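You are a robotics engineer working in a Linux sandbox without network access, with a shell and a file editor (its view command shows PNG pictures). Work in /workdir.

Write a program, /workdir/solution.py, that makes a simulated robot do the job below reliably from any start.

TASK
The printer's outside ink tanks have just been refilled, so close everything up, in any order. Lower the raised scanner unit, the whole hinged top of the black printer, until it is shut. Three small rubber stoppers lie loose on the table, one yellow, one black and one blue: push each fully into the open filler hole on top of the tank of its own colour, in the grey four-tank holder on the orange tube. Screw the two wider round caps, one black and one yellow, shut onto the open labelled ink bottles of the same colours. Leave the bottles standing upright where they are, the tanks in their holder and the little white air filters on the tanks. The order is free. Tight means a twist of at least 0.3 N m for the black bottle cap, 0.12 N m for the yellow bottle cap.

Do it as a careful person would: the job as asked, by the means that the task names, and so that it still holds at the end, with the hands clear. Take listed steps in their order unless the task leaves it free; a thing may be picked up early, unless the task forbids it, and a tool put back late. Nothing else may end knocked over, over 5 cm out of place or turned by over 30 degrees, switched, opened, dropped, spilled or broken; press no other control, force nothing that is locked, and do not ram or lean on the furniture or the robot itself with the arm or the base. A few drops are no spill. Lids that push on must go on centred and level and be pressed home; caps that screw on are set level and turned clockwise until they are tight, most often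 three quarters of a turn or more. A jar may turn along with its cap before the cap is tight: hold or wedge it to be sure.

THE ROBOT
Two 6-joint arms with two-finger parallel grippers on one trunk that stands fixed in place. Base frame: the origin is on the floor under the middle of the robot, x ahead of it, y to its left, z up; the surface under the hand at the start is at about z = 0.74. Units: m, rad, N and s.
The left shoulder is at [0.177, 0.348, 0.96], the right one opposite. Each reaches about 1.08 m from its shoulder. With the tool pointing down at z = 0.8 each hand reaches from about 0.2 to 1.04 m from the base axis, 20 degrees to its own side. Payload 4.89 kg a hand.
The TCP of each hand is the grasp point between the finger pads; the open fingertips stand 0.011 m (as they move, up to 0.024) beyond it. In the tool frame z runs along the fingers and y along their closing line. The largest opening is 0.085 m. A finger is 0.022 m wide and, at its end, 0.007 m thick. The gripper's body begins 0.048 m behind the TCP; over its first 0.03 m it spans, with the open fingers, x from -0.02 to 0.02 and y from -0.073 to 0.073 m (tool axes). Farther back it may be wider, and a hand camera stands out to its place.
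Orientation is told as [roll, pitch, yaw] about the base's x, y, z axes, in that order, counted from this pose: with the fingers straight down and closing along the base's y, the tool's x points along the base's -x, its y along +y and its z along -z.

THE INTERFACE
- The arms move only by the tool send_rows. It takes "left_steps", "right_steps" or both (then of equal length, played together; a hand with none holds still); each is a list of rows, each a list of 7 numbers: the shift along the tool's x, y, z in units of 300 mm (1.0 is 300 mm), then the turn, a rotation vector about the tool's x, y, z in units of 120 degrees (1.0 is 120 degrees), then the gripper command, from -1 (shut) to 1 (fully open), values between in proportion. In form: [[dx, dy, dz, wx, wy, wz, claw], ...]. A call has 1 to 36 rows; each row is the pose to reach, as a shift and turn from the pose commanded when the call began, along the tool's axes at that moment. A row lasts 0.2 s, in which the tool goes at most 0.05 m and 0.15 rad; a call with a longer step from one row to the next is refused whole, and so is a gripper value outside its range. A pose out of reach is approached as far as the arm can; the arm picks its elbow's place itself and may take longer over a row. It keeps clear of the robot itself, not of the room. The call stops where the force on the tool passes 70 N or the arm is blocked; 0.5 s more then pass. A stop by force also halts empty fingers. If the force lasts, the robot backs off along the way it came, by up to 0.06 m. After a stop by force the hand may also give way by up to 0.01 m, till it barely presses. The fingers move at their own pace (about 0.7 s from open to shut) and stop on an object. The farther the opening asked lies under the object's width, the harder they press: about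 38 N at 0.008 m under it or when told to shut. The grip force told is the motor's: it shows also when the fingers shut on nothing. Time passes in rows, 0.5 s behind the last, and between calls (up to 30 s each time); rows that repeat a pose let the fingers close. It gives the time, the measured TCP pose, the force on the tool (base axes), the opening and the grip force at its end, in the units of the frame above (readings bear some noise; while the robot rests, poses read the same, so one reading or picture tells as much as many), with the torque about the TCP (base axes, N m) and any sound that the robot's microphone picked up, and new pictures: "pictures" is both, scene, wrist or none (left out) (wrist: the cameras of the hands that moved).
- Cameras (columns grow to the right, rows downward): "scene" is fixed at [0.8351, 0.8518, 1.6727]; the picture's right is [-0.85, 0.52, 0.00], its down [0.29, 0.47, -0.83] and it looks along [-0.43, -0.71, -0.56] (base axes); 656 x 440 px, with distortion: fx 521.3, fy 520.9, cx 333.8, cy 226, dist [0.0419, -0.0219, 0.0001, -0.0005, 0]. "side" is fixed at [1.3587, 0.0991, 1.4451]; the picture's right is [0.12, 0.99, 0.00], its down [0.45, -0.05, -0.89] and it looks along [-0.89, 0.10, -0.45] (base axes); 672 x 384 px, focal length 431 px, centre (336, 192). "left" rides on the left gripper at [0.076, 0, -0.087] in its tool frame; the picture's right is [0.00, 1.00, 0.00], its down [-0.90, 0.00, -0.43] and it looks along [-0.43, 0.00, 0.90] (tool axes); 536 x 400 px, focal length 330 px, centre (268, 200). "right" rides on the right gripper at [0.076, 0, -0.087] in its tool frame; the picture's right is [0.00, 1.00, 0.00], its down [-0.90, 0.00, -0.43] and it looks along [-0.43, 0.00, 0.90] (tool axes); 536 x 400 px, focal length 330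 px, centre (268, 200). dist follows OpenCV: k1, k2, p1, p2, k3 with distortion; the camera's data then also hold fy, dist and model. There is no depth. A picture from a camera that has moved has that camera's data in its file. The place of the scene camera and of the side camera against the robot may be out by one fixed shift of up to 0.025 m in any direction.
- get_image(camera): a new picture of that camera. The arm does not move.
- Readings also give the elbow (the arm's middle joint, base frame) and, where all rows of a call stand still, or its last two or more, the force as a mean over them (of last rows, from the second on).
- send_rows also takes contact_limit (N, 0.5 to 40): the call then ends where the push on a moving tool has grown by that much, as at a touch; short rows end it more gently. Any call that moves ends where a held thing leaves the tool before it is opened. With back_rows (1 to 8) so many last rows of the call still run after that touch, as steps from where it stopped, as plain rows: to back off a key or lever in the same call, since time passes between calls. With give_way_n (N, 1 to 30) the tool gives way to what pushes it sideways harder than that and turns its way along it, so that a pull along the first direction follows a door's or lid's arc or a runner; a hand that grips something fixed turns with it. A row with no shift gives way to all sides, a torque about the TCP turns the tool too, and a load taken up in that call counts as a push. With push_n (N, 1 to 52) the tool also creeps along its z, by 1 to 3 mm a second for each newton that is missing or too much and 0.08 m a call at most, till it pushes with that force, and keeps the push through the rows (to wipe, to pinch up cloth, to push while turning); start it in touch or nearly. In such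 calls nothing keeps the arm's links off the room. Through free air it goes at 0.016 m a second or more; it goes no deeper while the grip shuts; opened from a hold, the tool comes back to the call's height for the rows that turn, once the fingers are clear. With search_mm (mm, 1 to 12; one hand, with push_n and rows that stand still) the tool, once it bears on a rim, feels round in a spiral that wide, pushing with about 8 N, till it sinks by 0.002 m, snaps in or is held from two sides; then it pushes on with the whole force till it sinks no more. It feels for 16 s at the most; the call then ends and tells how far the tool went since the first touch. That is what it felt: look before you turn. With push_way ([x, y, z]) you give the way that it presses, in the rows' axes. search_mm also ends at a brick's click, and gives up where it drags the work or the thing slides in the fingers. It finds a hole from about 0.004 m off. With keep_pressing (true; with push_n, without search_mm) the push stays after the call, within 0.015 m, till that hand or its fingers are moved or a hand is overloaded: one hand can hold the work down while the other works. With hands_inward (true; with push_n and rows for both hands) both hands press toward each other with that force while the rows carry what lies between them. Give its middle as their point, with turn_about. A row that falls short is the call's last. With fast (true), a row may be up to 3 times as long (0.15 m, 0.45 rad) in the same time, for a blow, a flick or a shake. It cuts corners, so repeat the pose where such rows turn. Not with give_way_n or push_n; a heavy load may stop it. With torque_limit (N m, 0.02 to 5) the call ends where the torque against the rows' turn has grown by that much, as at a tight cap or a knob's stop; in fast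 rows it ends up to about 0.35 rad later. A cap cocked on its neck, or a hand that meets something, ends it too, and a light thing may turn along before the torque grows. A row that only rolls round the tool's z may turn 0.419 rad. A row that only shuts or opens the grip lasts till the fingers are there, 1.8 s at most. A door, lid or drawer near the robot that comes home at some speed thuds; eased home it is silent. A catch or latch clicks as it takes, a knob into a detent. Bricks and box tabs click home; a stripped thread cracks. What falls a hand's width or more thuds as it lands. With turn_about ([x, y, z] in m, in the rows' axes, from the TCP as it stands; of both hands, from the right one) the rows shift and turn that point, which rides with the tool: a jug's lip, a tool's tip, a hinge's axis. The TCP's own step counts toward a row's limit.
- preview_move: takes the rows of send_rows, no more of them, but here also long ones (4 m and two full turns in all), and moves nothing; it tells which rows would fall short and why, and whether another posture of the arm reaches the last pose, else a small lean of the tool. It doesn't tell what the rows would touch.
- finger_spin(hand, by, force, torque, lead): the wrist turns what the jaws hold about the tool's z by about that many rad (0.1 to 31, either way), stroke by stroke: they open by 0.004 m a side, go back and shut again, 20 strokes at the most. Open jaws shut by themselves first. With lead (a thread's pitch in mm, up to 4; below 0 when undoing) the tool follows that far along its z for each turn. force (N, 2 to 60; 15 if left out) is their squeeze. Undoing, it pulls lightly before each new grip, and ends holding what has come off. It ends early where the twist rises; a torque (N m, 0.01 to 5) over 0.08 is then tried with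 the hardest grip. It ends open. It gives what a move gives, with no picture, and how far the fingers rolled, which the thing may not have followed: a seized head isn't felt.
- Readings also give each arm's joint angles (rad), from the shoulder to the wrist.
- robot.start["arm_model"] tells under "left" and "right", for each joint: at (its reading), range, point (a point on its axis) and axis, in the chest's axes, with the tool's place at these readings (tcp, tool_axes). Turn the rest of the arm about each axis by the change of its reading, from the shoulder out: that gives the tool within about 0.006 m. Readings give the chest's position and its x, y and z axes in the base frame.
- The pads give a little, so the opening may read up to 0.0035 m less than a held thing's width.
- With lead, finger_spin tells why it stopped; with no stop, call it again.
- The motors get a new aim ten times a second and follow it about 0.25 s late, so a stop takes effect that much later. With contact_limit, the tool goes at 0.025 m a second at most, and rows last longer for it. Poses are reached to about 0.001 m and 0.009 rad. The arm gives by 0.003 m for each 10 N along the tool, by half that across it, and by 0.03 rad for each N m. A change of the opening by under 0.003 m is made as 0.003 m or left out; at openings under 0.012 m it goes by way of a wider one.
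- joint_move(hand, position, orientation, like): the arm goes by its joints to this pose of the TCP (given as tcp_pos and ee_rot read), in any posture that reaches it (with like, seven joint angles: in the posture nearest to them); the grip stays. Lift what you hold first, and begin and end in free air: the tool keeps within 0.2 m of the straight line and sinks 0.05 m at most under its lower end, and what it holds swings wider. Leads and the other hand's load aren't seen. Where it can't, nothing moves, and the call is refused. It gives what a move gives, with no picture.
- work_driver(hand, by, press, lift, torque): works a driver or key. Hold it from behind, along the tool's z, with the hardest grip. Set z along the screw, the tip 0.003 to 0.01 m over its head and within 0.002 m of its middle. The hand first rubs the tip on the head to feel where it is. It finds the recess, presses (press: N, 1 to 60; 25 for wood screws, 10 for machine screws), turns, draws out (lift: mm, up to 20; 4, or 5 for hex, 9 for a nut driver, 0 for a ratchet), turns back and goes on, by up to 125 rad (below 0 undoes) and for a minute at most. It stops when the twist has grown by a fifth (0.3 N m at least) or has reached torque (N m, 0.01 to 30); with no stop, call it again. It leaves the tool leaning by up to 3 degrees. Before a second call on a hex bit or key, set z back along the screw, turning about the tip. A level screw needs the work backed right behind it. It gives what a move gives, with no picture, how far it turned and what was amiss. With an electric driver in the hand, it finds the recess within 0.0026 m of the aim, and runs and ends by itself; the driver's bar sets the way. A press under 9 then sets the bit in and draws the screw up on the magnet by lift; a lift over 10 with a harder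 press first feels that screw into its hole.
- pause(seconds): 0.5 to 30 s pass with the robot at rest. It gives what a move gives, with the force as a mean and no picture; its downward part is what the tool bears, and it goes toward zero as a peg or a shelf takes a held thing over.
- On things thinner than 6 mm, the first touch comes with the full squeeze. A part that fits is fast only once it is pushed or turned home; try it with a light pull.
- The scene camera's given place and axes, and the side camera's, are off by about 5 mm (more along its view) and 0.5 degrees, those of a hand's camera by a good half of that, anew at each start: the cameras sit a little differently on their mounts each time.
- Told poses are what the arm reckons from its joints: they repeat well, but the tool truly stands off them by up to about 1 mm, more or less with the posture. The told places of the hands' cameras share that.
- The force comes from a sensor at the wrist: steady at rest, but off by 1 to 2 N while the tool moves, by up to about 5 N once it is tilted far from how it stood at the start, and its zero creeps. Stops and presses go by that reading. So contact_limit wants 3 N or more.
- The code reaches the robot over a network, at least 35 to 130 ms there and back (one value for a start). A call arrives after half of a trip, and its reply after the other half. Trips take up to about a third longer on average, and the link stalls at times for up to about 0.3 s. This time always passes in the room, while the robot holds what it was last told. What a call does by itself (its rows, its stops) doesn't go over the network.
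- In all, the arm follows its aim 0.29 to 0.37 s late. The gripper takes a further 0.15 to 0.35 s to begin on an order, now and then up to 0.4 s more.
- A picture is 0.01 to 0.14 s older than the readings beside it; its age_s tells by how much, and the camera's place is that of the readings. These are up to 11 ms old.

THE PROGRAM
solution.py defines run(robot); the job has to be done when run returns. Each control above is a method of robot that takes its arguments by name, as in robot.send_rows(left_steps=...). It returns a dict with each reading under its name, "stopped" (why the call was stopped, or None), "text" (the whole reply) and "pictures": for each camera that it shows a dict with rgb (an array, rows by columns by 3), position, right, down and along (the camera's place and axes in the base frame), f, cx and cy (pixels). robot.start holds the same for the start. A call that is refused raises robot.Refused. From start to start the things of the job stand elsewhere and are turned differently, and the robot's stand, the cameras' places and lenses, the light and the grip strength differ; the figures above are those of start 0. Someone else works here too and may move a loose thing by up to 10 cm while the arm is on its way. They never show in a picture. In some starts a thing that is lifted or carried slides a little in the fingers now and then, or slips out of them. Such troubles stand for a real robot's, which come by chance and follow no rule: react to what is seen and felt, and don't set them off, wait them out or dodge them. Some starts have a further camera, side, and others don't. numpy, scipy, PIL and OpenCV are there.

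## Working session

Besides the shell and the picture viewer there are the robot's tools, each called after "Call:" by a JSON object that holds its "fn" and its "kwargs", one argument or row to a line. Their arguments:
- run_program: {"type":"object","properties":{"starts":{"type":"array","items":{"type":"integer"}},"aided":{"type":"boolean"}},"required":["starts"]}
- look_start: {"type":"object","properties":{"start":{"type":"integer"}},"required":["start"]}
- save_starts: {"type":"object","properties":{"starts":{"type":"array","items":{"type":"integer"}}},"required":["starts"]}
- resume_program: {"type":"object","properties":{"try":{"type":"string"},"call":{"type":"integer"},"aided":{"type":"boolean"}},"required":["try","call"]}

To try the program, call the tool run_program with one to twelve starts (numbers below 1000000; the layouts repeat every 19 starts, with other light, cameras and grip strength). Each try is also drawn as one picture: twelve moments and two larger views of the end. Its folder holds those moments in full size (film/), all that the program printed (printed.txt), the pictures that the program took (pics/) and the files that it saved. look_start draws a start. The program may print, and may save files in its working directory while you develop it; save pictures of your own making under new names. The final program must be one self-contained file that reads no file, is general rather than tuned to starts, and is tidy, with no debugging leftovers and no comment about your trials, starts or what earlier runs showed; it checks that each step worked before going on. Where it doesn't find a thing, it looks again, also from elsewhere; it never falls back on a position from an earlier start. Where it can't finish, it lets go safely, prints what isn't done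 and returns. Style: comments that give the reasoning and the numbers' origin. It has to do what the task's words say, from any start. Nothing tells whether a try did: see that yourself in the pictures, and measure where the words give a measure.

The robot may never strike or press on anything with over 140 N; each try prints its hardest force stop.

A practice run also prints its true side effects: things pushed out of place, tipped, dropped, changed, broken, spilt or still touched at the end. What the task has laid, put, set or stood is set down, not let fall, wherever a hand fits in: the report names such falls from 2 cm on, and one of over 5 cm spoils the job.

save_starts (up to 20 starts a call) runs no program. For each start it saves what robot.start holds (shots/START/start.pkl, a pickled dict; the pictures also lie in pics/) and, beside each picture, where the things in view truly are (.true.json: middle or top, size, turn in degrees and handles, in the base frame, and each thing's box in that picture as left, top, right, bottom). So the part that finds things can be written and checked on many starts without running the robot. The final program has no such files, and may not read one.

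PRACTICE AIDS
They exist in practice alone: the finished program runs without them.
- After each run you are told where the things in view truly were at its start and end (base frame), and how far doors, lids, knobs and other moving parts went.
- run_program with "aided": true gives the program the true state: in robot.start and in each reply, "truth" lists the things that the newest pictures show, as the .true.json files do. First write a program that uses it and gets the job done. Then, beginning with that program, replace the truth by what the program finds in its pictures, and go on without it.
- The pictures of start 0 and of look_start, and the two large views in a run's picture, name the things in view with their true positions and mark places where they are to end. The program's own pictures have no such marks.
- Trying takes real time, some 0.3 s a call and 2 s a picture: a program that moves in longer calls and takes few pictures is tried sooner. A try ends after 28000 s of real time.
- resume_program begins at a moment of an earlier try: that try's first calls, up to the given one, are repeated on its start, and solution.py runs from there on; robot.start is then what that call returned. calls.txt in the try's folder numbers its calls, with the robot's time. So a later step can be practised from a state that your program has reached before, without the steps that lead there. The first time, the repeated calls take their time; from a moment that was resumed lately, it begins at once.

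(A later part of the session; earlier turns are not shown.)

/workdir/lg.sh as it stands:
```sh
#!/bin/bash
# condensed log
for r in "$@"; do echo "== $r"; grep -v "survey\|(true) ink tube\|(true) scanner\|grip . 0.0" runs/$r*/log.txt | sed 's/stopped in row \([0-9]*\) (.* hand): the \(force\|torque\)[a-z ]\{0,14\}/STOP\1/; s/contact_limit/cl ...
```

Call:
{"fn": "run_program", "kwargs": {
  "starts": [24,26,27],
  "aided": true
}}

```text
start 24: the program ran to its end; ended at 899 s after 566 calls; force stops 0; side effects: none; picture: runs/034_start24/film.png
truly, at the start (base frame, m): scanner unit middle [1.004, 0.29, 0.987], turned to 31.3 degrees (shut 0.0, open 50.0); cyan tank stopper middle [0.38, 0.0, 0.748], turned -90.0 degrees; cyan ink tank middle [0.603, -0.002, 0.782], turned -90.0 degrees; yellow tank stopper middle [0.42, 0.07, 0.748], turned -90.0 degrees; yellow ink tank middle [0.558, 0.042, 0.782], turned -90.0 degrees; black tank stopper middle [0.44, -0.06, 0.748], turned -90.0 degrees; black ink tank middle [0.558, -0.002, 0.782], turned -90.0 degrees; black ink bottle middle [0.389, -0.305, 0.801], turned -85.0 degrees; yellow ink bottle middle [0.365, 0.293, 0.801], turned 162.0 degrees
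truly, at the end (base frame, m): scanner unit middle [0.969, 0.29, 0.91], turned to 0.3 degrees (shut 0.0, open 50.0); cyan tank stopper middle [0.603, -0.002, 0.825], turned -95.0 degrees; cyan ink tank middle [0.603, -0.002, 0.782], turned -90.0 degrees; yellow tank stopper middle [0.558, 0.043, 0.825], turned -95.0 degrees; yellow ink tank middle [0.558, 0.043, 0.782], turned -90.0 degrees; black tank stopper middle [0.559, -0.002, 0.825], turned -85.0 degrees; black ink tank middle [0.559, -0.002, 0.782], turned -90.0 degrees; black ink bottle middle [0.389, -0.305, 0.801], turned -85.0 degrees; yellow ink bottle middle [0.367, 0.295, 0.801], turned 163.0 degrees; spray bottle trigger middle [0.605, 0.637, 0.965], turned to -0.0 degrees (shut 0.0, open 20.0)
truly, parts that move: scanner unit turns from 0 (shut) to 50 (open) degrees: 31.3 at the start, 0.1 to 31.3 on the way, 0.3 at the end; spray bottle trigger turns from 0 (shut) to 20 (open) degrees: -0 at the start, -0 to -0 on the way, -0 at the end; computer power button slides from 0 (shut) to 2 (open) mm: -0 at the start, -0 to -0 on the way, -0 at the end; document lid turns from 0 (shut) to 100 (open) degrees: -0 at the start, -0 to -0 on the way, -0 at the end; minus key slides from 0 (shut) to 1 (open) mm: -0 at the start, -0 to -0 on the way, -0 at the end; copy key slides from 0 (shut) to 1 (open) mm: -0 at the start, -0 to -0 on the way, -0 at the end; plus key slides from 0 (shut) to 1 (open) mm: -0 at the start, -0 to -0 on the way, -0 at the end; test key slides from 0 (shut) to 1 (open) mm: -0 at the start, -0 to -0 on the way, -0 at the end
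the black cap: the black cap does not go on its bottle
the yellow cap: the yellow cap does not go on its bottle
All done.

start 26: the program ran to its end; ended at 490 s after 283 calls; force stops 0; side effects: none; picture: runs/034_start26/film.png
truly, at the start (base frame, m): scanner unit middle [1.054, 0.29, 0.987], turned to 31.3 degrees (shut 0.0, open 50.0); cyan tank stopper middle [0.43, 0.0, 0.748], turned -90.0 degrees; cyan ink tank middle [0.653, -0.002, 0.782], turned -90.0 degrees; yellow tank stopper middle [0.47, 0.07, 0.748], turned -90.0 degrees; yellow ink tank middle [0.608, 0.042, 0.782], turned -90.0 degrees; black tank stopper middle [0.49, -0.06, 0.748], turned -90.0 degrees; black ink tank middle [0.608, -0.002, 0.782], turned -90.0 degrees; black ink bottle middle [0.458, -0.35, 0.801], turned 18.0 degrees; yellow ink bottle middle [0.515, 0.231, 0.801], turned 26.0 degrees
truly, at the end (base frame, m): scanner unit middle [1.019, 0.29, 0.91], turned to 0.2 degrees (shut 0.0, open 50.0); cyan tank stopper middle [0.653, -0.001, 0.825], turned -95.0 degrees; cyan ink tank middle [0.653, -0.001, 0.782], turned -90.0 degrees; yellow tank stopper middle [0.609, 0.042, 0.825], turned -93.0 degrees; yellow ink tank middle [0.609, 0.042, 0.782], turned -90.0 degrees; black tank stopper middle [0.609, -0.002, 0.825], turned -84.0 degrees; black ink tank middle [0.609, -0.002, 0.782], turned -90.0 degrees; black ink bottle middle [0.457, -0.351, 0.801], turned 17.0 degrees; yellow ink bottle middle [0.516, 0.232, 0.801], turned 27.0 degrees
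truly, parts that move: scanner unit turns from 0 (shut) to 50 (open) degrees: 31.3 at the start, 0.1 to 31.3 on the way, 0.2 at the end; computer power button slides from 0 (shut) to 2 (open) mm: -0 at the start, -0 to -0 on the way, -0 at the end; start key slides from 0 (shut) to 1 (open) mm: -0 at the start, -0 to -0 on the way, -0 at the end; stop key slides from 0 (shut) to 1 (open) mm: -0 at the start, -0 to -0 on the way, -0 at the end; menu key slides from 0 (shut) to 1 (open) mm: -0 at the start, -0 to -0 on the way, -0 at the end; document lid turns from 0 (shut) to 100 (open) degrees: -0 at the start, -0 to -0 on the way, -0 at the end; minus key slides from 0 (shut) to 1 (open) mm: -0 at the start, -0 to -0 on the way, -0 at the end; copy key slides from 0 (shut) to 1 (open) mm: -0 at the start, -0 to -0 on the way, -0 at the end
All done.

start 27: the program ran to its end; ended at 1152 s after 653 calls; force stops 0; side effects: none; picture: runs/034_start27/film.png
truly, at the start (base frame, m): scanner unit middle [0.954, 0.339, 0.987], turned to 31.3 degrees (shut 0.0, open 50.0); cyan tank stopper middle [0.33, 0.05, 0.748], turned -90.0 degrees; cyan ink tank middle [0.553, 0.048, 0.782], turned -90.0 degrees; yellow tank stopper middle [0.37, 0.12, 0.748], turned -90.0 degrees; yellow ink tank middle [0.508, 0.092, 0.782], turned -90.0 degrees; black tank stopper middle [0.39, -0.01, 0.748], turned -90.0 degrees; black ink tank middle [0.508, 0.048, 0.782], turned -90.0 degrees; black ink bottle middle [0.386, -0.195, 0.801], turned 66.0 degrees; yellow ink bottle middle [0.41, 0.056, 0.801], turned 116.0 degrees
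truly, at the end (base frame, m): scanner unit middle [0.919, 0.339, 0.91], turned to 0.2 degrees (shut 0.0, open 50.0); cyan tank stopper middle [0.555, 0.048, 0.825], turned -93.0 degrees; cyan ink tank middle [0.555, 0.048, 0.782], turned -90.0 degrees; yellow tank stopper middle [0.51, 0.091, 0.825], turned -93.0 degrees; yellow ink tank middle [0.51, 0.091, 0.782], turned -90.0 degrees; black tank stopper middle [0.511, 0.047, 0.825], turned -85.0 degrees; black ink tank middle [0.511, 0.047, 0.782], turned -90.0 degrees; black ink bottle middle [0.385, -0.195, 0.801], turned 65.0 degrees; yellow ink bottle middle [0.41, 0.056, 0.801], turned 117.0 degrees; spray bottle trigger middle [0.555, 0.687, 0.965], turned to -0.0 degrees (shut 0.0, open 20.0)
truly, parts that move: scanner unit turns from 0 (shut) to 50 (open) degrees: 31.3 at the start, 0.1 to 31.3 on the way, 0.2 at the end; spray bottle trigger turns from 0 (shut) to 20 (open) degrees: -0 at the start, -0 to -0 on the way, -0 at the end; start key slides from 0 (shut) to 1 (open) mm: -0 at the start, -0 to -0 on the way, -0 at the end; stop key slides from 0 (shut) to 1 (open) mm: -0 at the start, -0 to -0 on the way, -0 at the end; mouse button slides from 0 (shut) to 1 (open) mm: -0 at the start, -0 to -0 on the way, -0 at the end; computer power button slides from 0 (shut) to 2 (open) mm: -0 at the start, -0 to -0 on the way, -0 at the end; document lid turns from 0 (shut) to 100 (open) degrees: -0 at the start, -0 to -0 on the way, -0 at the end; minus key slides from 0 (shut) to 1 (open) mm: -0 at the start, -0 to -0 on the way, -0 at the end
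the blue stopper: the cyan stopper has slipped
the yellow stopper: the fingers did not get hold of the yellow stopper
the blue stopper: the left hand did not get to [0.556 0.044 0.895]: stopped in row 6 (left hand): the held thing left the tool; the commanded pose is now the measured one
All done.
```

```bash
cd /workdir && ls && ./lg.sh 034_start24 | head -220
```

```text
__pycache__
build.sh
dev
lg.sh
mock.sh
mont.py
pics
runs
shots
solution.py
src
src_023
src_031
src_old
start0
survey.py
v
== 034_start24
 13.3 #10 PLUG cyan
 36.5 #24 fit 6 cost 2.01 miss 0.17 shift [0.0, -0.9] angle -46
 36.5 #24 measured left cyan stopper [0.38, -0.0002] err [-0.0, -0.2] angle -46 tilt 0 mount [-0.1, -0.9, -0.3, 0.9, -0.1, 0.3]
 43.4 #30 tanks [[-0.4, -0.5], [-0.5, 1.0], [-1.1, -0.8], [-1.6, 1.0]] turn 0.002 [0.67, 0.56, 0.67, 0.55]
 43.4 #30 PICK left cyan stopper
 45.9 #32 fit 1 cost 0.29 miss 0.23 shift [-0.2, -0.0] angle -46
 48.6 #34 l {'cl': 7} [ 0.3829 -0.0034 0.774 ] yaw 0.77 F [-0.7 0.8 1.9] Tz 0.02 op 0.0157 
 49.9 #35 grip l 0 -> 0.0036 [ 0.3829 -0.0034 0.7741] [-0.2 0.5 0.6]
 55.3 #39 (true) cyan tank stopper [0.603, -0.002, 0.869] tilt 1 [0.86, 0.878]
 55.3 #39 in hand cyan stopper [-1.2, 4.6, 25.5] tilt 1
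 55.3 #39 hole 0.62 [-0.3, 1.2]
 58.2 #41 l {'push_n': 15} [ 0.6057 -0.0062 0.8501] yaw 0.79 F [-0.8 0.7 13.1] Tz 0.01 op 0.004 heard: snap
 59.6 #42 l {'push_n': 4} [ 0.6052 -0.0063 0.8502] yaw 0.79 F [0.4 0.6 2.7] Tz 0.0 op 0.004 
 63.2 #45 grip l 0 -> 0.0 [ 0.6051 -0.0056 0.8683] [ 0. 0.4 -0.1]
 64.8 #46 l {'cl': 25} [ 0.6062 -0.0065 0.8563] yaw 0.79 F [-0.4 -0.1 19.3] Tz 0.0 op 0.0 
 65.9 #47 PLUG black
 68.0 #49 (true) cyan tank stopper [0.602, -0.002, 0.825] tilt 0 [0.816, 0.833]
 76.4 #53 fit 3 cost 1.84 miss 0.18 shift [0.2, -0.8] angle -139
 76.4 #53 measured left black stopper [0.44, -0.0602] err [-0.0, -0.2] angle -139 tilt 0 mount [-0.1, -1.0, -0.4, 0.9, 0.0, -0.1]
 82.7 #59 tanks [[0.7, -0.5], [-0.6, 0.8], [-0.3, -0.7], [-0.5, 1.0]] turn 0.002 [0.67, 0.54, 0.58, 0.57]
 82.7 #59 PICK left black stopper
 87.6 #61 fit 1 cost 0.24 miss 0.22 shift [-0.1, -0.1] angle -139
 90.3 #63 l {'cl': 7} [ 0.4365 -0.0633 0.774 ] yaw -0.85 F [ 0.2 -0.2 1. ] Tz 0.01 op 0.016 
 91.7 #64 grip l 0 -> 0.0036 [ 0.4365 -0.0633 0.7739] [-0.1 0.2 0.3]
 95.2 #67 (true) black tank stopper [0.558, -0.003, 0.87] tilt 1 [0.861, 0.879]
 95.2 #67 in hand black stopper [0.0, 4.3, 25.0] tilt 1
 95.2 #67 hole 0.60 [-0.4, 0.6]
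 98.1 #69 l {'push_n': 15} [ 0.5552 -0.0066 0.8499] yaw -0.79 F [-2.3 0.9 13.9] Tz 0.02 op 0.004 heard: snap
 99.5 #70 l {'push_n': 4} [ 0.5551 -0.0061 0.8501] yaw -0.79 F [-0.3 -0.3 4.3] Tz 0.0 op 0.004 
 103.6 #73 grip l 0 -> 0.0 [ 0.5546 -0.0058 0.8679] [ 0.2 -0.2 -0.2]
 105.5 #74 l {'cl': 25} [ 0.5556 -0.007 0.8574] yaw -0.79 F [-0.3 0.1 3.3] Tz -0.01 op 0.0 STOP1
 106.6 #75 PLUG yellow
 110.7 #77 (true) black tank stopper [0.559, -0.002, 0.825] tilt 0 [0.816, 0.833]
 119.0 #81 fit 3 cost 2.07 miss 0.45 shift [0.1, -1.1] angle 137
 119.0 #81 measured left yellow stopper [0.42, 0.0698] err [0.0, -0.2] angle 137 tilt 0 mount [-0.0, -1.0, -0.6, 1.0, 0.1, -0.2]
 125.7 #87 tanks [[0.0, -1.1], [-0.3, 0.9], [-1.0, -0.8], [-1.3, 1.2]] turn 0.013 [0.59, 0.58, 0.58, 0.58]
 125.7 #87 PICK left yellow stopper
 133.0 #90 fit 1 cost 0.47 miss 0.20 shift [-0.3, -0.1] angle 137
 135.8 #92 l {'cl': 7} [0.4163 0.0727 0.774 ] yaw 0.81 F [-0.1 -0.1 1.8] Tz 0.0 op 0.016 
 137.2 #93 grip l 0 -> 0.0036 [0.4166 0.0723 0.774 ] [ 1. -1.5 2.5]
 141.0 #96 (true) yellow tank stopper [0.558, 0.043, 0.865] tilt 0 [0.857, 0.874]
 141.0 #96 in hand yellow stopper [-0.8, -3.9, 28.0] tilt 0
 141.0 #96 hole 0.57 [0.4, -0.7]
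 143.8 #98 l {'push_n': 15} [0.5544 0.0459 0.8519] yaw 0.79 F [-0.8 -0.8 13.8] Tz 0.01 op 0.004 heard: snap
 145.3 #99 l {'push_n': 4} [0.5543 0.0461 0.8523] yaw 0.79 F [ 0.1 -0.6 3.4] Tz 0.02 op 0.004 
 146.8 #100 l {} [0.5542 0.0472 0.8508] yaw 0.79 F [ 0.7 -0.7 1.3] Tz 0.01 op 0.0101 heard: pop
 147.8 #101 l {} [0.5548 0.045 0.8701] yaw 0.79 F [-0.1 -0.1 -0.6] Tz -0.01 op 0.0101 heard: snap
 149.1 #102 grip l 0 -> 0.0 [0.5547 0.045 0.8702] [ 0. 0. -0.5]
 150.6 #103 l {'cl': 25} [0.5547 0.045 0.8565] yaw 0.79 F [-1.1 0.9 19.6] Tz 0.0 op 0.0 
 151.7 #104 CAP black
 154.6 #106 (true) yellow tank stopper [0.558, 0.043, 0.825] tilt 0 [0.816, 0.833]
 158.9 #110 fit 3 cost 1.46 miss 0.20 shift [-0.3, -0.3] angle 0
 158.9 #110 measured left black cap [0.3799, -0.1801] err [-0.1, -0.1] angle 0 tilt 0 mount [-0.4, -0.9, -0.5, 0.9, 1.0, 0.4]
 165.2 #116 neck 3 0.74 [0.8, 1.2]
 165.2 #116 bottle left black bottle [0.3888, -0.3048] err [-0.2, 0.2]
 165.2 #116 PICK left black cap
 167.9 #118 fit 1 cost 0.86 miss 0.53 shift [0.1, 0.1] angle 0
 170.6 #120 l {'cl': 7} [ 0.3795 -0.1803 0.767 ] yaw 0.00 F [-0.1 -0.3 0.1] Tz 0.01 op 0.0364 
 172.1 #121 grip l 0 -> 0.0236 [ 0.3795 -0.1803 0.767 ] [ 0.1 -0.1 0. ]
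 175.6 #124 (true) black bottle cap [0.409, -0.282, 0.901] tilt 0 [0.893, 0.909]
 175.6 #124 in hand black cap [-0.5, -0.3, 19.1] tilt 0
 175.6 #124 neck 1 0.77 [-0.2, 0.1]
 178.4 #126 l {'push_n': 7} [ 0.3862 -0.3031 0.89 ] yaw 0.85 F [-0.1 -0.5 7.5] Tz 0.01 op 0.0236 
 180.3 #127 l {'push_n': 7} [ 0.3862 -0.3029 0.89 ] yaw 0.85 F [ 0. -0.7 7.3] Tz 0.0 op 0.0236 
 184.1 #130 l {'push_n': 7} [ 0.3889 -0.3051 0.8898] yaw 0.85 F [-0.1 -0.4 6.2] Tz 0.0 op 0.0236 
 185.9 #131 l {'push_n': 7} [ 0.3889 -0.3047 0.8897] yaw 0.85 F [-0.5 -0.6 7.8] Tz -0.01 op 0.0236 
 189.6 #134 l {'push_n': 7} [ 0.3897 -0.3035 0.8902] yaw 0.85 F [-0.4 -0.6 7. ] Tz 0.0 op 0.0236 
 191.4 #135 l {'push_n': 7} [ 0.3898 -0.3035 0.8902] yaw 0.85 F [-0.7 -0.8 5.7] Tz 0.0 op 0.0236 
 195.0 #138 l {'push_n': 7} [ 0.3877 -0.3061 0.8899] yaw 0.85 F [-0.7 -0.3 7.1] Tz 0.01 op 0.0236 
 196.9 #139 l {'push_n': 7} [ 0.3882 -0.3066 0.8899] yaw 0.85 F [-0.4 0.2 7.4] Tz 0.02 op 0.0236 
 200.5 #142 l {'push_n': 7} [ 0.3912 -0.3054 0.8901] yaw 0.85 F [-0.6 0.7 8.1] Tz 0.0 op 0.0236 
 202.5 #143 l {'push_n': 7} [ 0.3912 -0.305 0.8901] yaw 0.85 F [-0.5 -0.7 7.5] Tz 0.01 op 0.0236 
 206.3 #146 l {'push_n': 7} [ 0.3883 -0.3029 0.8901] yaw 0.85 F [0.4 0.3 5.6] Tz 0.01 op 0.0236 
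 208.2 #147 l {'push_n': 7} [ 0.3887 -0.3033 0.8901] yaw 0.85 F [-0.6 0.9 7.7] Tz 0.0 op 0.0236 
 211.8 #150 l {'push_n': 7} [ 0.3887 -0.3074 0.8899] yaw 0.85 F [-0.5 -0.2 7.2] Tz 0.0 op 0.0236 
 213.7 #151 l {'push_n': 7} [ 0.3888 -0.3077 0.8899] yaw 0.85 F [-0.4 0.5 5.3] Tz 0.0 op 0.0236 
 217.3 #154 l {'push_n': 7} [ 0.3871 -0.3049 0.8898] yaw 0.85 F [ 0.7 -0.8 6.1] Tz 0.0 op 0.0236 
 219.1 #155 l {'push_n': 7} [ 0.3875 -0.3054 0.8898] yaw 0.85 F [0. 0.1 7.9] Tz 0.01 op 0.0236 
 222.7 #158 l {'push_n': 7} [ 0.3919 -0.3041 0.89 ] yaw 0.85 F [-0.5 0.4 7.7] Tz 0.0 op 0.0236 
 224.6 #159 l {'push_n': 7} [ 0.3919 -0.3037 0.89 ] yaw 0.85 F [-0.6 0. 7.7] Tz 0.01 op 0.0236 
 228.3 #162 l {'push_n': 7} [ 0.3896 -0.3018 0.89 ] yaw 0.85 F [-0.3 0.4 8.1] Tz 0.0 op 0.0236 
 230.1 #163 l {'push_n': 7} [ 0.3898 -0.302 0.89 ] yaw 0.85 F [-0.3 0.3 8. ] Tz 0.0 op 0.0236 
 233.7 #166 l {'push_n': 7} [ 0.388 -0.3083 0.8902] yaw 0.85 F [-0.4 -0.7 7. ] Tz 0.01 op 0.0236 
 235.6 #167 l {'push_n': 7} [ 0.388 -0.3083 0.8902] yaw 0.85 F [-0.1 -0.5 7.2] Tz 0.01 op 0.0236 
 239.4 #170 l {'push_n': 7} [ 0.3857 -0.3062 0.8901] yaw 0.85 F [-0.5 0.1 5.9] Tz 0.01 op 0.0236 
 241.2 #171 l {'push_n': 7} [ 0.3859 -0.3063 0.8901] yaw 0.85 F [-0.4 -0.1 5.8] Tz 0.01 op 0.0236 
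 244.8 #174 l {'push_n': 7} [ 0.3917 -0.3028 0.89 ] yaw 0.85 F [-0.7 0.2 7.8] Tz 0.0 op 0.0236 
 246.7 #175 l {'push_n': 7} [ 0.3917 -0.3027 0.89 ] yaw 0.85 F [-0.2 0.2 7.8] Tz 0.0 op 0.0236 
 250.3 #178 l {'push_n': 7} [ 0.3865 -0.3079 0.8899] yaw 0.85 F [-0.7 0.1 7.7] Tz 0.0 op 0.0236 
 252.2 #179 l {'push_n': 7} [ 0.3866 -0.3081 0.8899] yaw 0.85 F [-0.5 0.4 7.5] Tz 0.01 op 0.0236 
 255.8 #182 l {'push_n': 7} [ 0.3932 -0.3024 0.89 ] yaw 0.85 F [-0.2 -0.3 6.3] Tz 0.02 op 0.0236 
 257.7 #183 l {'push_n': 7} [ 0.3934 -0.3025 0.8899] yaw 0.85 F [-0.4 -0.2 7.5] Tz 0.02 op 0.0236 
 261.3 #186 l {'push_n': 7} [ 0.3904 -0.2997 0.8899] yaw 0.85 F [ 0.3 -1. 7.1] Tz 0.01 op 0.0236 
 263.2 #187 l {'push_n': 7} [ 0.3905 -0.2996 0.8899] yaw 0.85 F [ 0.2 -0.7 7. ] Tz 0.01 op 0.0236 
 266.9 #190 l {'push_n': 7} [ 0.3866 -0.31 0.8899] yaw 0.85 F [-0.3 0.8 7.5] Tz 0.03 op 0.0236 
 268.8 #191 l {'push_n': 7} [ 0.3866 -0.3099 0.8898] yaw 0.85 F [-0.5 0.6 7.3] Tz 0.03 op 0.0236 
 272.4 #194 l {'push_n': 7} [ 0.3846 -0.3076 0.89 ] yaw 0.85 F [0.6 0.4 7.8] Tz 0.01 op 0.0236 
 274.3 #195 l {'push_n': 7} [ 0.3847 -0.3076 0.89 ] yaw 0.85 F [-0.2 0.1 7.5] Tz 0.0 op 0.0236 
 278.1 #198 l {'push_n': 7} [ 0.3921 -0.3008 0.89 ] yaw 0.85 F [-0.4 0.6 6.5] Tz 0.01 op 0.0236 
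 279.9 #199 l {'push_n': 7} [ 0.3922 -0.3009 0.89 ] yaw 0.85 F [-0.5 0.3 8.1] Tz 0.01 op 0.0236 
 283.5 #202 l {'push_n': 7} [ 0.3851 -0.3098 0.8898] yaw 0.85 F [0.3 0.8 7.6] Tz 0.02 op 0.0236 
 285.4 #203 l {'push_n': 7} [ 0.3854 -0.3096 0.8897] yaw 0.85 F [-0.1 0.5 7.8] Tz 0.02 op 0.0236 
 289.0 #206 l {'push_n': 7} [ 0.3943 -0.3015 0.8898] yaw 0.85 F [-0.3 -0.1 6.3] Tz 0.01 op 0.0236 
 290.9 #207 l {'push_n': 7} [ 0.3945 -0.3016 0.8898] yaw 0.85 F [-0.6 0.1 6.1] Tz 0.0 op 0.0236 
 294.5 #210 l {'push_n': 7} [ 0.3918 -0.2991 0.8899] yaw 0.85 F [ 0.2 -0.5 7.2] Tz 0.01 op 0.0236 
 296.3 #211 l {'push_n': 7} [ 0.3921 -0.2995 0.8899] yaw 0.85 F [0. 0.6 7.4] Tz 0.0 op 0.0236 
 300.0 #214 l {'push_n': 7} [ 0.386 -0.3109 0.89 ] yaw 0.85 F [-0.7 0.4 7.3] Tz 0.02 op 0.0236 
 301.9 #215 l {'push_n': 7} [ 0.386 -0.311 0.89 ] yaw 0.85 F [-0.9 0.4 7.5] Tz 0.03 op 0.0236 
 305.4 #218 l {'push_n': 7} [ 0.3831 -0.3086 0.8899] yaw 0.85 F [-0.3 0.2 7.7] Tz 0.01 op 0.0236 
 307.3 #219 l {'push_n': 7} [ 0.383 -0.3086 0.8899] yaw 0.85 F [-0.1 -0.4 7.4] Tz 0.0 op 0.0236 
 310.9 #222 l {'push_n': 7} [ 0.3937 -0.2996 0.8899] yaw 0.85 F [-0.4 0.1 7.8] Tz 0.0 op 0.0236 
 312.8 #223 l {'push_n': 7} [ 0.3937 -0.2996 0.8899] yaw 0.85 F [-0.5 0.2 7.3] Tz 0.0 op 0.0236 
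 312.8 #223 TROUBLE the black cap does not go on its bottle
 312.8 #223 RECOVER 
 313.7 #224 SET_DOWN left
 320.1 #226 l {'cl': 6} [0.4188 0.0009 0.767 ] yaw 0.01 F [ 0.1 -0.5 1.7] Tz 0.01 op 0.0236 STOP1
 334.6 #237 CAP yellow
 342.8 #240 (true) black bottle cap [0.419, 0.001, 0.748] tilt 0 [0.74, 0.756]
 347.2 #244 fit 3 cost 2.15 miss 0.26 shift [1.2, 0.2] angle -11
 347.2 #244 measured right yellow cap [0.3611, 0.1997] err [1.1, -0.3] angle -11 tilt 0 mount [-1.1, 0.4, -1.8, -0.4, -1.2, -0.1]
 353.4 #250 neck 3 0.80 [1.9, 1.1]
 353.4 #250 bottle right yellow bottle [0.3659, 0.2931] err [0.9, 0.1]
 353.4 #250 PICK right yellow cap
 361.2 #253 fit 1 cost 0.71 miss 0.33 shift [-0.4, -0.4] angle -11
 364.1 #255 r {'cl': 7} [0.3612 0.1998 0.7665] yaw -0.00 F [0. 0. 0.5] Tz -0.01 op 0.0364 
 365.6 #256 grip r 0 -> 0.0236 [0.3612 0.1998 0.7664] [ 0.2 -0.1 0.1]
 369.5 #259 (true) yellow bottle cap [0.385, 0.315, 0.901] tilt 0 [0.893, 0.909]
 369.5 #259 in hand yellow cap [1.1, -0.2, 18.9] tilt 0
 369.5 #259 neck 1 0.87 [-0.0, -0.1]
 372.3 #261 r {'push_n': 7} [0.363 0.295 0.8892] yaw 0.85 F [-0.4 -1.2 7.9] Tz 0.0 op 0.0236 
 374.2 #262 r {'push_n': 7} [0.3634 0.2954 0.8893] yaw 0.85 F [-0.3 -1.1 5.8] Tz 0.0 op 0.0236 
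 377.9 #265 r {'push_n': 7} [0.3659 0.2938 0.8893] yaw 0.85 F [-0.5 -0.6 7.4] Tz 0.01 op 0.0236 
 379.8 #266 r {'push_n': 7} [0.3659 0.2938 0.8892] yaw 0.85 F [-0.7 -0.7 7. ] Tz 0.01 op 0.0236 
 383.4 #269 r {'push_n': 7} [0.3671 0.2946 0.8895] yaw 0.85 F [-0.4 -1.1 6.1] Tz 0.0 op 0.0236 
 385.2 #270 r {'push_n': 7} [0.3672 0.2946 0.8895] yaw 0.85 F [-0.5 -0.7 5.8] Tz 0.0 op 0.0236 
 388.8 #273 r {'push_n': 7} [0.3647 0.2918 0.8893] yaw 0.85 F [-0.1 -0.4 7.3] Tz 0.0 op 0.0236 
 390.7 #274 r {'push_n': 7} [0.365 0.2923 0.8893] yaw 0.85 F [-0.1 -1.1 7.1] Tz 0.01 op 0.0236 
 394.3 #277 r {'push_n': 7} [0.3672 0.2934 0.8895] yaw 0.85 F [-0.5 -0.9 7.5] Tz 0.0 op 0.0236 
 396.2 #278 r {'push_n': 7} [0.3673 0.2935 0.8895] yaw 0.85 F [-0.4 -0.9 7.5] Tz 0.0 op 0.0236 
 399.8 #281 r {'push_n': 7} [0.3655 0.2959 0.8893] yaw 0.85 F [-0.6 -1.2 6.6] Tz 0.01 op 0.0236 
 401.6 #282 r {'push_n': 7} [0.3654 0.2959 0.8892] yaw 0.85 F [-0.4 -1.3 7.9] Tz 0.0 op 0.0236 
 405.2 #285 r {'push_n': 7} [0.3662 0.291 0.8894] yaw 0.85 F [-1. -1. 6.9] Tz -0.01 op 0.0236 
 407.1 #286 r {'push_n': 7} [0.3663 0.291 0.8894] yaw 0.85 F [-0.9 -1. 7.1] Tz -0.01 op 0.0236 
 410.7 #289 r {'push_n': 7} [0.3649 0.2937 0.8892] yaw 0.85 F [-0.7 -0.2 7.6] Tz 0.0 op 0.0236 
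 412.6 #290 r {'push_n': 7} [0.3647 0.2936 0.8892] yaw 0.85 F [-0.7 0.2 5.5] Tz 0.0 op 0.0236 
 416.2 #293 r {'push_n': 7} [0.3689 0.2941 0.8893] yaw 0.85 F [-0.1 -1.4 5.9] Tz 0.0 op 0.0236 
 418.1 #294 r {'push_n': 7} [0.369 0.2944 0.8893] yaw 0.85 F [-0.4 -1.7 7.9] Tz 0.01 op 0.0236 
 421.7 #297 r {'push_n': 7} [0.3667 0.2966 0.8895] yaw 0.85 F [-0.9 -1.3 8. ] Tz 0.0 op 0.0236 
 423.5 #298 r {'push_n': 7} [0.3667 0.2968 0.8894] yaw 0.85 F [-0.5 -1.4 7.9] Tz 0.0 op 0.0236 
 427.1 #301 r {'push_n': 7} [0.3654 0.2905 0.8895] yaw 0.85 F [-0.3 -1.1 6.5] Tz -0.01 op 0.0236 
 429.0 #302 r {'push_n': 7} [0.3654 0.2906 0.8895] yaw 0.85 F [-0.5 -1. 6.8] Tz -0.02 op 0.0236 
 432.6 #305 r {'push_n': 7} [0.3628 0.2929 0.8892] yaw 0.85 F [ 0. -1. 7.3] Tz 0.0 op 0.0236 
 434.5 #306 r {'push_n': 7} [0.3632 0.2926 0.8893] yaw 0.85 F [-0.7 -0.3 5.1] Tz -0.01 op 0.0236 
 438.1 #309 r {'push_n': 7} [0.3682 0.2966 0.8894] yaw 0.85 F [-0.8 -1.1 6.3] Tz 0.0 op 0.0236 
 440.0 #310 r {'push_n': 7} [0.3683 0.2966 0.8894] yaw 0.85 F [-0.9 -1. 8.1] Tz -0.01 op 0.0236 
 443.6 #313 r {'push_n': 7} [0.364 0.2912 0.8895] yaw 0.85 F [-0.5 -1. 5.9] Tz -0.01 op 0.0236 
 445.5 #314 r {'push_n': 7} [0.3641 0.2912 0.8894] yaw 0.85 F [-0.8 -1. 7.4] Tz 0.0 op 0.0236 
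 449.1 #317 r {'push_n': 7} [0.3708 0.2959 0.8893] yaw 0.85 F [-0.8 -1.1 6.2] Tz 0.02 op 0.0236 
 451.0 #318 r {'push_n': 7} [0.3708 0.2956 0.8893] yaw 0.85 F [-0.6 -0.2 7.7] Tz 0.0 op 0.0236 
 454.6 #321 r {'push_n': 7} [0.368 0.2981 0.8895] yaw 0.85 F [ 0.7 -1.4 7.4] Tz 0.02 op 0.0236 
 456.5 #322 r {'push_n': 7} [0.3683 0.2981 0.8895] yaw 0.85 F [ 0.1 -1. 7.6] Tz 0.0 op 0.0236 
 460.1 #325 r {'push_n': 7} [0.3635 0.289 0.8892] yaw 0.85 F [-0.3 -1.3 7.6] Tz -0.01 op 0.0236 
 462.0 #326 r {'push_n': 7} [0.3638 0.2888 0.8891] yaw 0.85 F [-0.5 -1. 7.5] Tz -0.01 op 0.0236 
 465.6 #329 r {'push_n': 7} [0.3614 0.291 0.8892] yaw 0.85 F [-0.2 0.3 7.3] Tz 0.0 op 0.0236 
 467.4 #330 r {'push_n': 7} [0.3619 0.2917 0.8893] yaw 0.85 F [-0.7 -0.9 7. ] Tz 0.0 op 0.0236 
 471.1 #333 r {'push_n': 7} [0.3701 0.2971 0.8894] yaw 0.85 F [-0.9 -1.7 7.4] Tz 0.01 op 0.0236 
 472.9 #334 r {'push_n': 7} [0.3702 0.2972 0.8894] yaw 0.85 F [-0.8 -1.5 7.1] Tz 0.01 op 0.0236 
 476.7 #337 r {'push_n': 7} [0.3617 0.2888 0.8892] yaw 0.85 F [ 0.7 -1.1 6. ] Tz -0.01 op 0.0236 
 478.5 #338 r {'push_n': 7} [0.3617 0.2887 0.8892] yaw 0.85 F [ 0.7 -0.6 6.1] Tz 0.0 op 0.0236 
 482.1 #341 r {'push_n': 7} [0.3713 0.2972 0.8895] yaw 0.85 F [-0.4 -1.4 7.7] Tz 0.01 op 0.0236 
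 484.0 #342 r {'push_n': 7} [0.3714 0.2974 0.8895] yaw 0.85 F [-0.2 -1.1 5.9] Tz -0.01 op 0.0236 
 487.6 #345 r {'push_n': 7} [0.3688 0.2995 0.8894] yaw 0.85 F [-0.7 -1.2 7.5] Tz -0.01 op 0.0236 
 489.5 #346 r {'push_n': 7} [0.3689 0.2997 0.8894] yaw 0.85 F [-0.5 -1.3 7.5] Tz -0.01 op 0.0236 
 493.1 #349 r {'push_n': 7} [0.3624 0.2872 0.8892] yaw 0.85 F [ 0.2 -1.2 7.5] Tz 0.0 op 0.0236 
 495.0 #350 r {'push_n': 7} [0.3626 0.2872 0.8892] yaw 0.85 F [-0.4 -1. 5.8] Tz 0.0 op 0.0236 
 498.6 #353 r {'push_n': 7} [0.3601 0.29 0.8893] yaw 0.85 F [ 0.3 -1.1 5.3] Tz -0.01 op 0.0236 
 500.5 #354 r {'push_n': 7} [0.3603 0.2903 0.8893] yaw 0.85 F [ 0.1 -1.1 7.1] Tz -0.02 op 0.0236 
 504.1 #357 r {'push_n': 7} [0.3714 0.2993 0.8895] yaw 0.85 F [-0.6 -0.8 7.6] Tz 0.0 op 0.0236 
 505.9 #358 r {'push_n': 7} [0.3711 0.299 0.8895] yaw 0.85 F [-0.2 0.3 5.7] Tz 0.0 op 0.0236 
 505.9 #358 TROUBLE the yellow cap does not go on its bottle
 505.9 #358 RECOVER 
 506.8 #359 SET_DOWN right
 514.2 #361 r {'cl': 6} [ 0.4284 -0.0608 0.7665] yaw 0.00 F [ 0.3 -0.3 -0.3] Tz -0.01 op 0.0236 STOP1
 532.5 #373 SHUT_SCANNER 
 538.1 #376 plate None
 540.2 #378 plate [0.8653 0.2951 1.0869]
 555.3 #381 l {'cl': 12} [0.8181 0.2942 0.9647] yaw -0.00 F [-0.7 1.7 2.6] Tz -0.2 op 0.0 STOP30eard: thud
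 561.5 #384 CAP black
 568.5 #387 (true) yellow bottle cap [0.427, -0.061, 0.748] tilt 0 [0.74, 0.756]
 582.6 #397 fit 6 cost 4.43 miss 0.21 shift [-1.4, -0.7] angle 1
 582.6 #397 fit 6 cost 15.20 miss 1.85 shift [-0.9, -0.6] angle 1
 582.6 #397 end 0.77 [0. 0. 1.]
 582.6 #397 measured left black cap [0.419, 0.0012] err [0.0, 0.2] angle 1 tilt 0 mount [-0.5, -0.9, -0.5, 0.7, 1.4, 0.9]
 590.6 #403 neck 3 0.71 [-2.2, 0.4]
 590.6 #403 bottle left black bottle [0.3898, -0.3056] err [-0.2, 0.4]
 590.6 #403 PICK left black cap
 593.2 #405 fit 1 cost 1.42 miss 0.67 shift [-0.5, -0.3] angle 1
 596.0 #407 l {'cl': 7} [0.4185 0.0012 0.7668] yaw -0.00 F [0.4 0.2 0.3] Tz 0.02 op 0.0364 
 597.4 #408 grip l 0 -> 0.0236 [0.4184 0.0012 0.7668] [ 0.1 -0.1 0.5]
 602.0 #411 (true) black bottle cap [0.411, -0.282, 0.903] tilt 0 [0.895, 0.911]
 602.0 #411 in hand black cap [-1.4, 0.1, 18.3] tilt 0
 602.0 #411 neck 1 0.74 [-0.3, 0.3]
 604.8 #413 l {'push_n': 7} [ 0.3866 -0.3029 0.8896] yaw 0.85 F [0. 0.3 7.9] Tz 0.03 op 0.0236 
 606.7 #414 l {'push_n': 7} [ 0.3868 -0.303 0.8897] yaw 0.85 F [0.1 0. 6.5] Tz 0.03 op 0.0236 
 610.3 #417 l {'push_n': 7} [ 0.3897 -0.3056 0.8897] yaw 0.85 F [ 0.1 -0.1 6.5] Tz 0.01 op 0.0236 
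 612.1 #418 l {'push_n': 7} [ 0.3897 -0.3056 0.8896] yaw 0.85 F [-0.1 -0.4 6.6] Tz 0.02 op 0.0236 
 615.8 #421 l {'push_n': 7} [ 0.3904 -0.3044 0.8899] yaw 0.85 F [-0.5 -0.3 6.4] Tz 0.03 op 0.0236 
 617.6 #422 l {'push_n': 7} [ 0.3905 -0.3047 0.8899] yaw 0.85 F [-0.3 0.2 6.7] Tz 0.03 op 0.0236 
 621.2 #425 l {'push_n': 7} [ 0.3884 -0.307 0.8898] yaw 0.85 F [0.3 0.4 6.4] Tz 0.02 op 0.0236 
 623.1 #426 l {'push_n': 7} [ 0.3884 -0.307 0.8898] yaw 0.85 F [0.3 0.1 7.9] Tz 0.02 op 0.0236 
 626.7 #429 l {'push_n': 7} [ 0.3916 -0.3062 0.8899] yaw 0.85 F [-0.5 0.5 7.8] Tz 0.01 op 0.0236 
 628.6 #430 l {'push_n': 7} [ 0.3917 -0.3064 0.8899] yaw 0.85 F [-0.5 0.6 6.3] Tz 0.0 op 0.0236 
 632.2 #433 l {'push_n': 7} [ 0.3895 -0.3041 0.89 ] yaw 0.85 F [-0.1 0. 6.1] Tz 0.01 op 0.0236 
 634.1 #434 l {'push_n': 7} [ 0.3892 -0.3042 0.89 ] yaw 0.85 F [0.1 0.7 6.2] Tz 0.02 op 0.0236 
 637.7 #437 l {'push_n': 7} [ 0.39 -0.3075 0.8801] yaw 0.85 F [-0.4 0.2 6.3] Tz 0.02 op 0.0236 
 639.6 #438 l {'push_n': 7} [ 0.3899 -0.3076 0.8801] yaw 0.85 F [-0.2 1. 6.5] Tz 0.02 op 0.0236 
 642.1 #440 TIGHTEN left black
 654.2 #443 r {'cl': 8} [ 0.3886 -0.3099 0.8049] yaw 1.38 F [-2.5 -0.4 -0.4] Tz -0.3 op 0.0704 
 657.6 #445 grip r 0 -> 0.0403 [ 0.3888 -0.3109 0.805 ] [-2.5 0.2 -0.3]
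```

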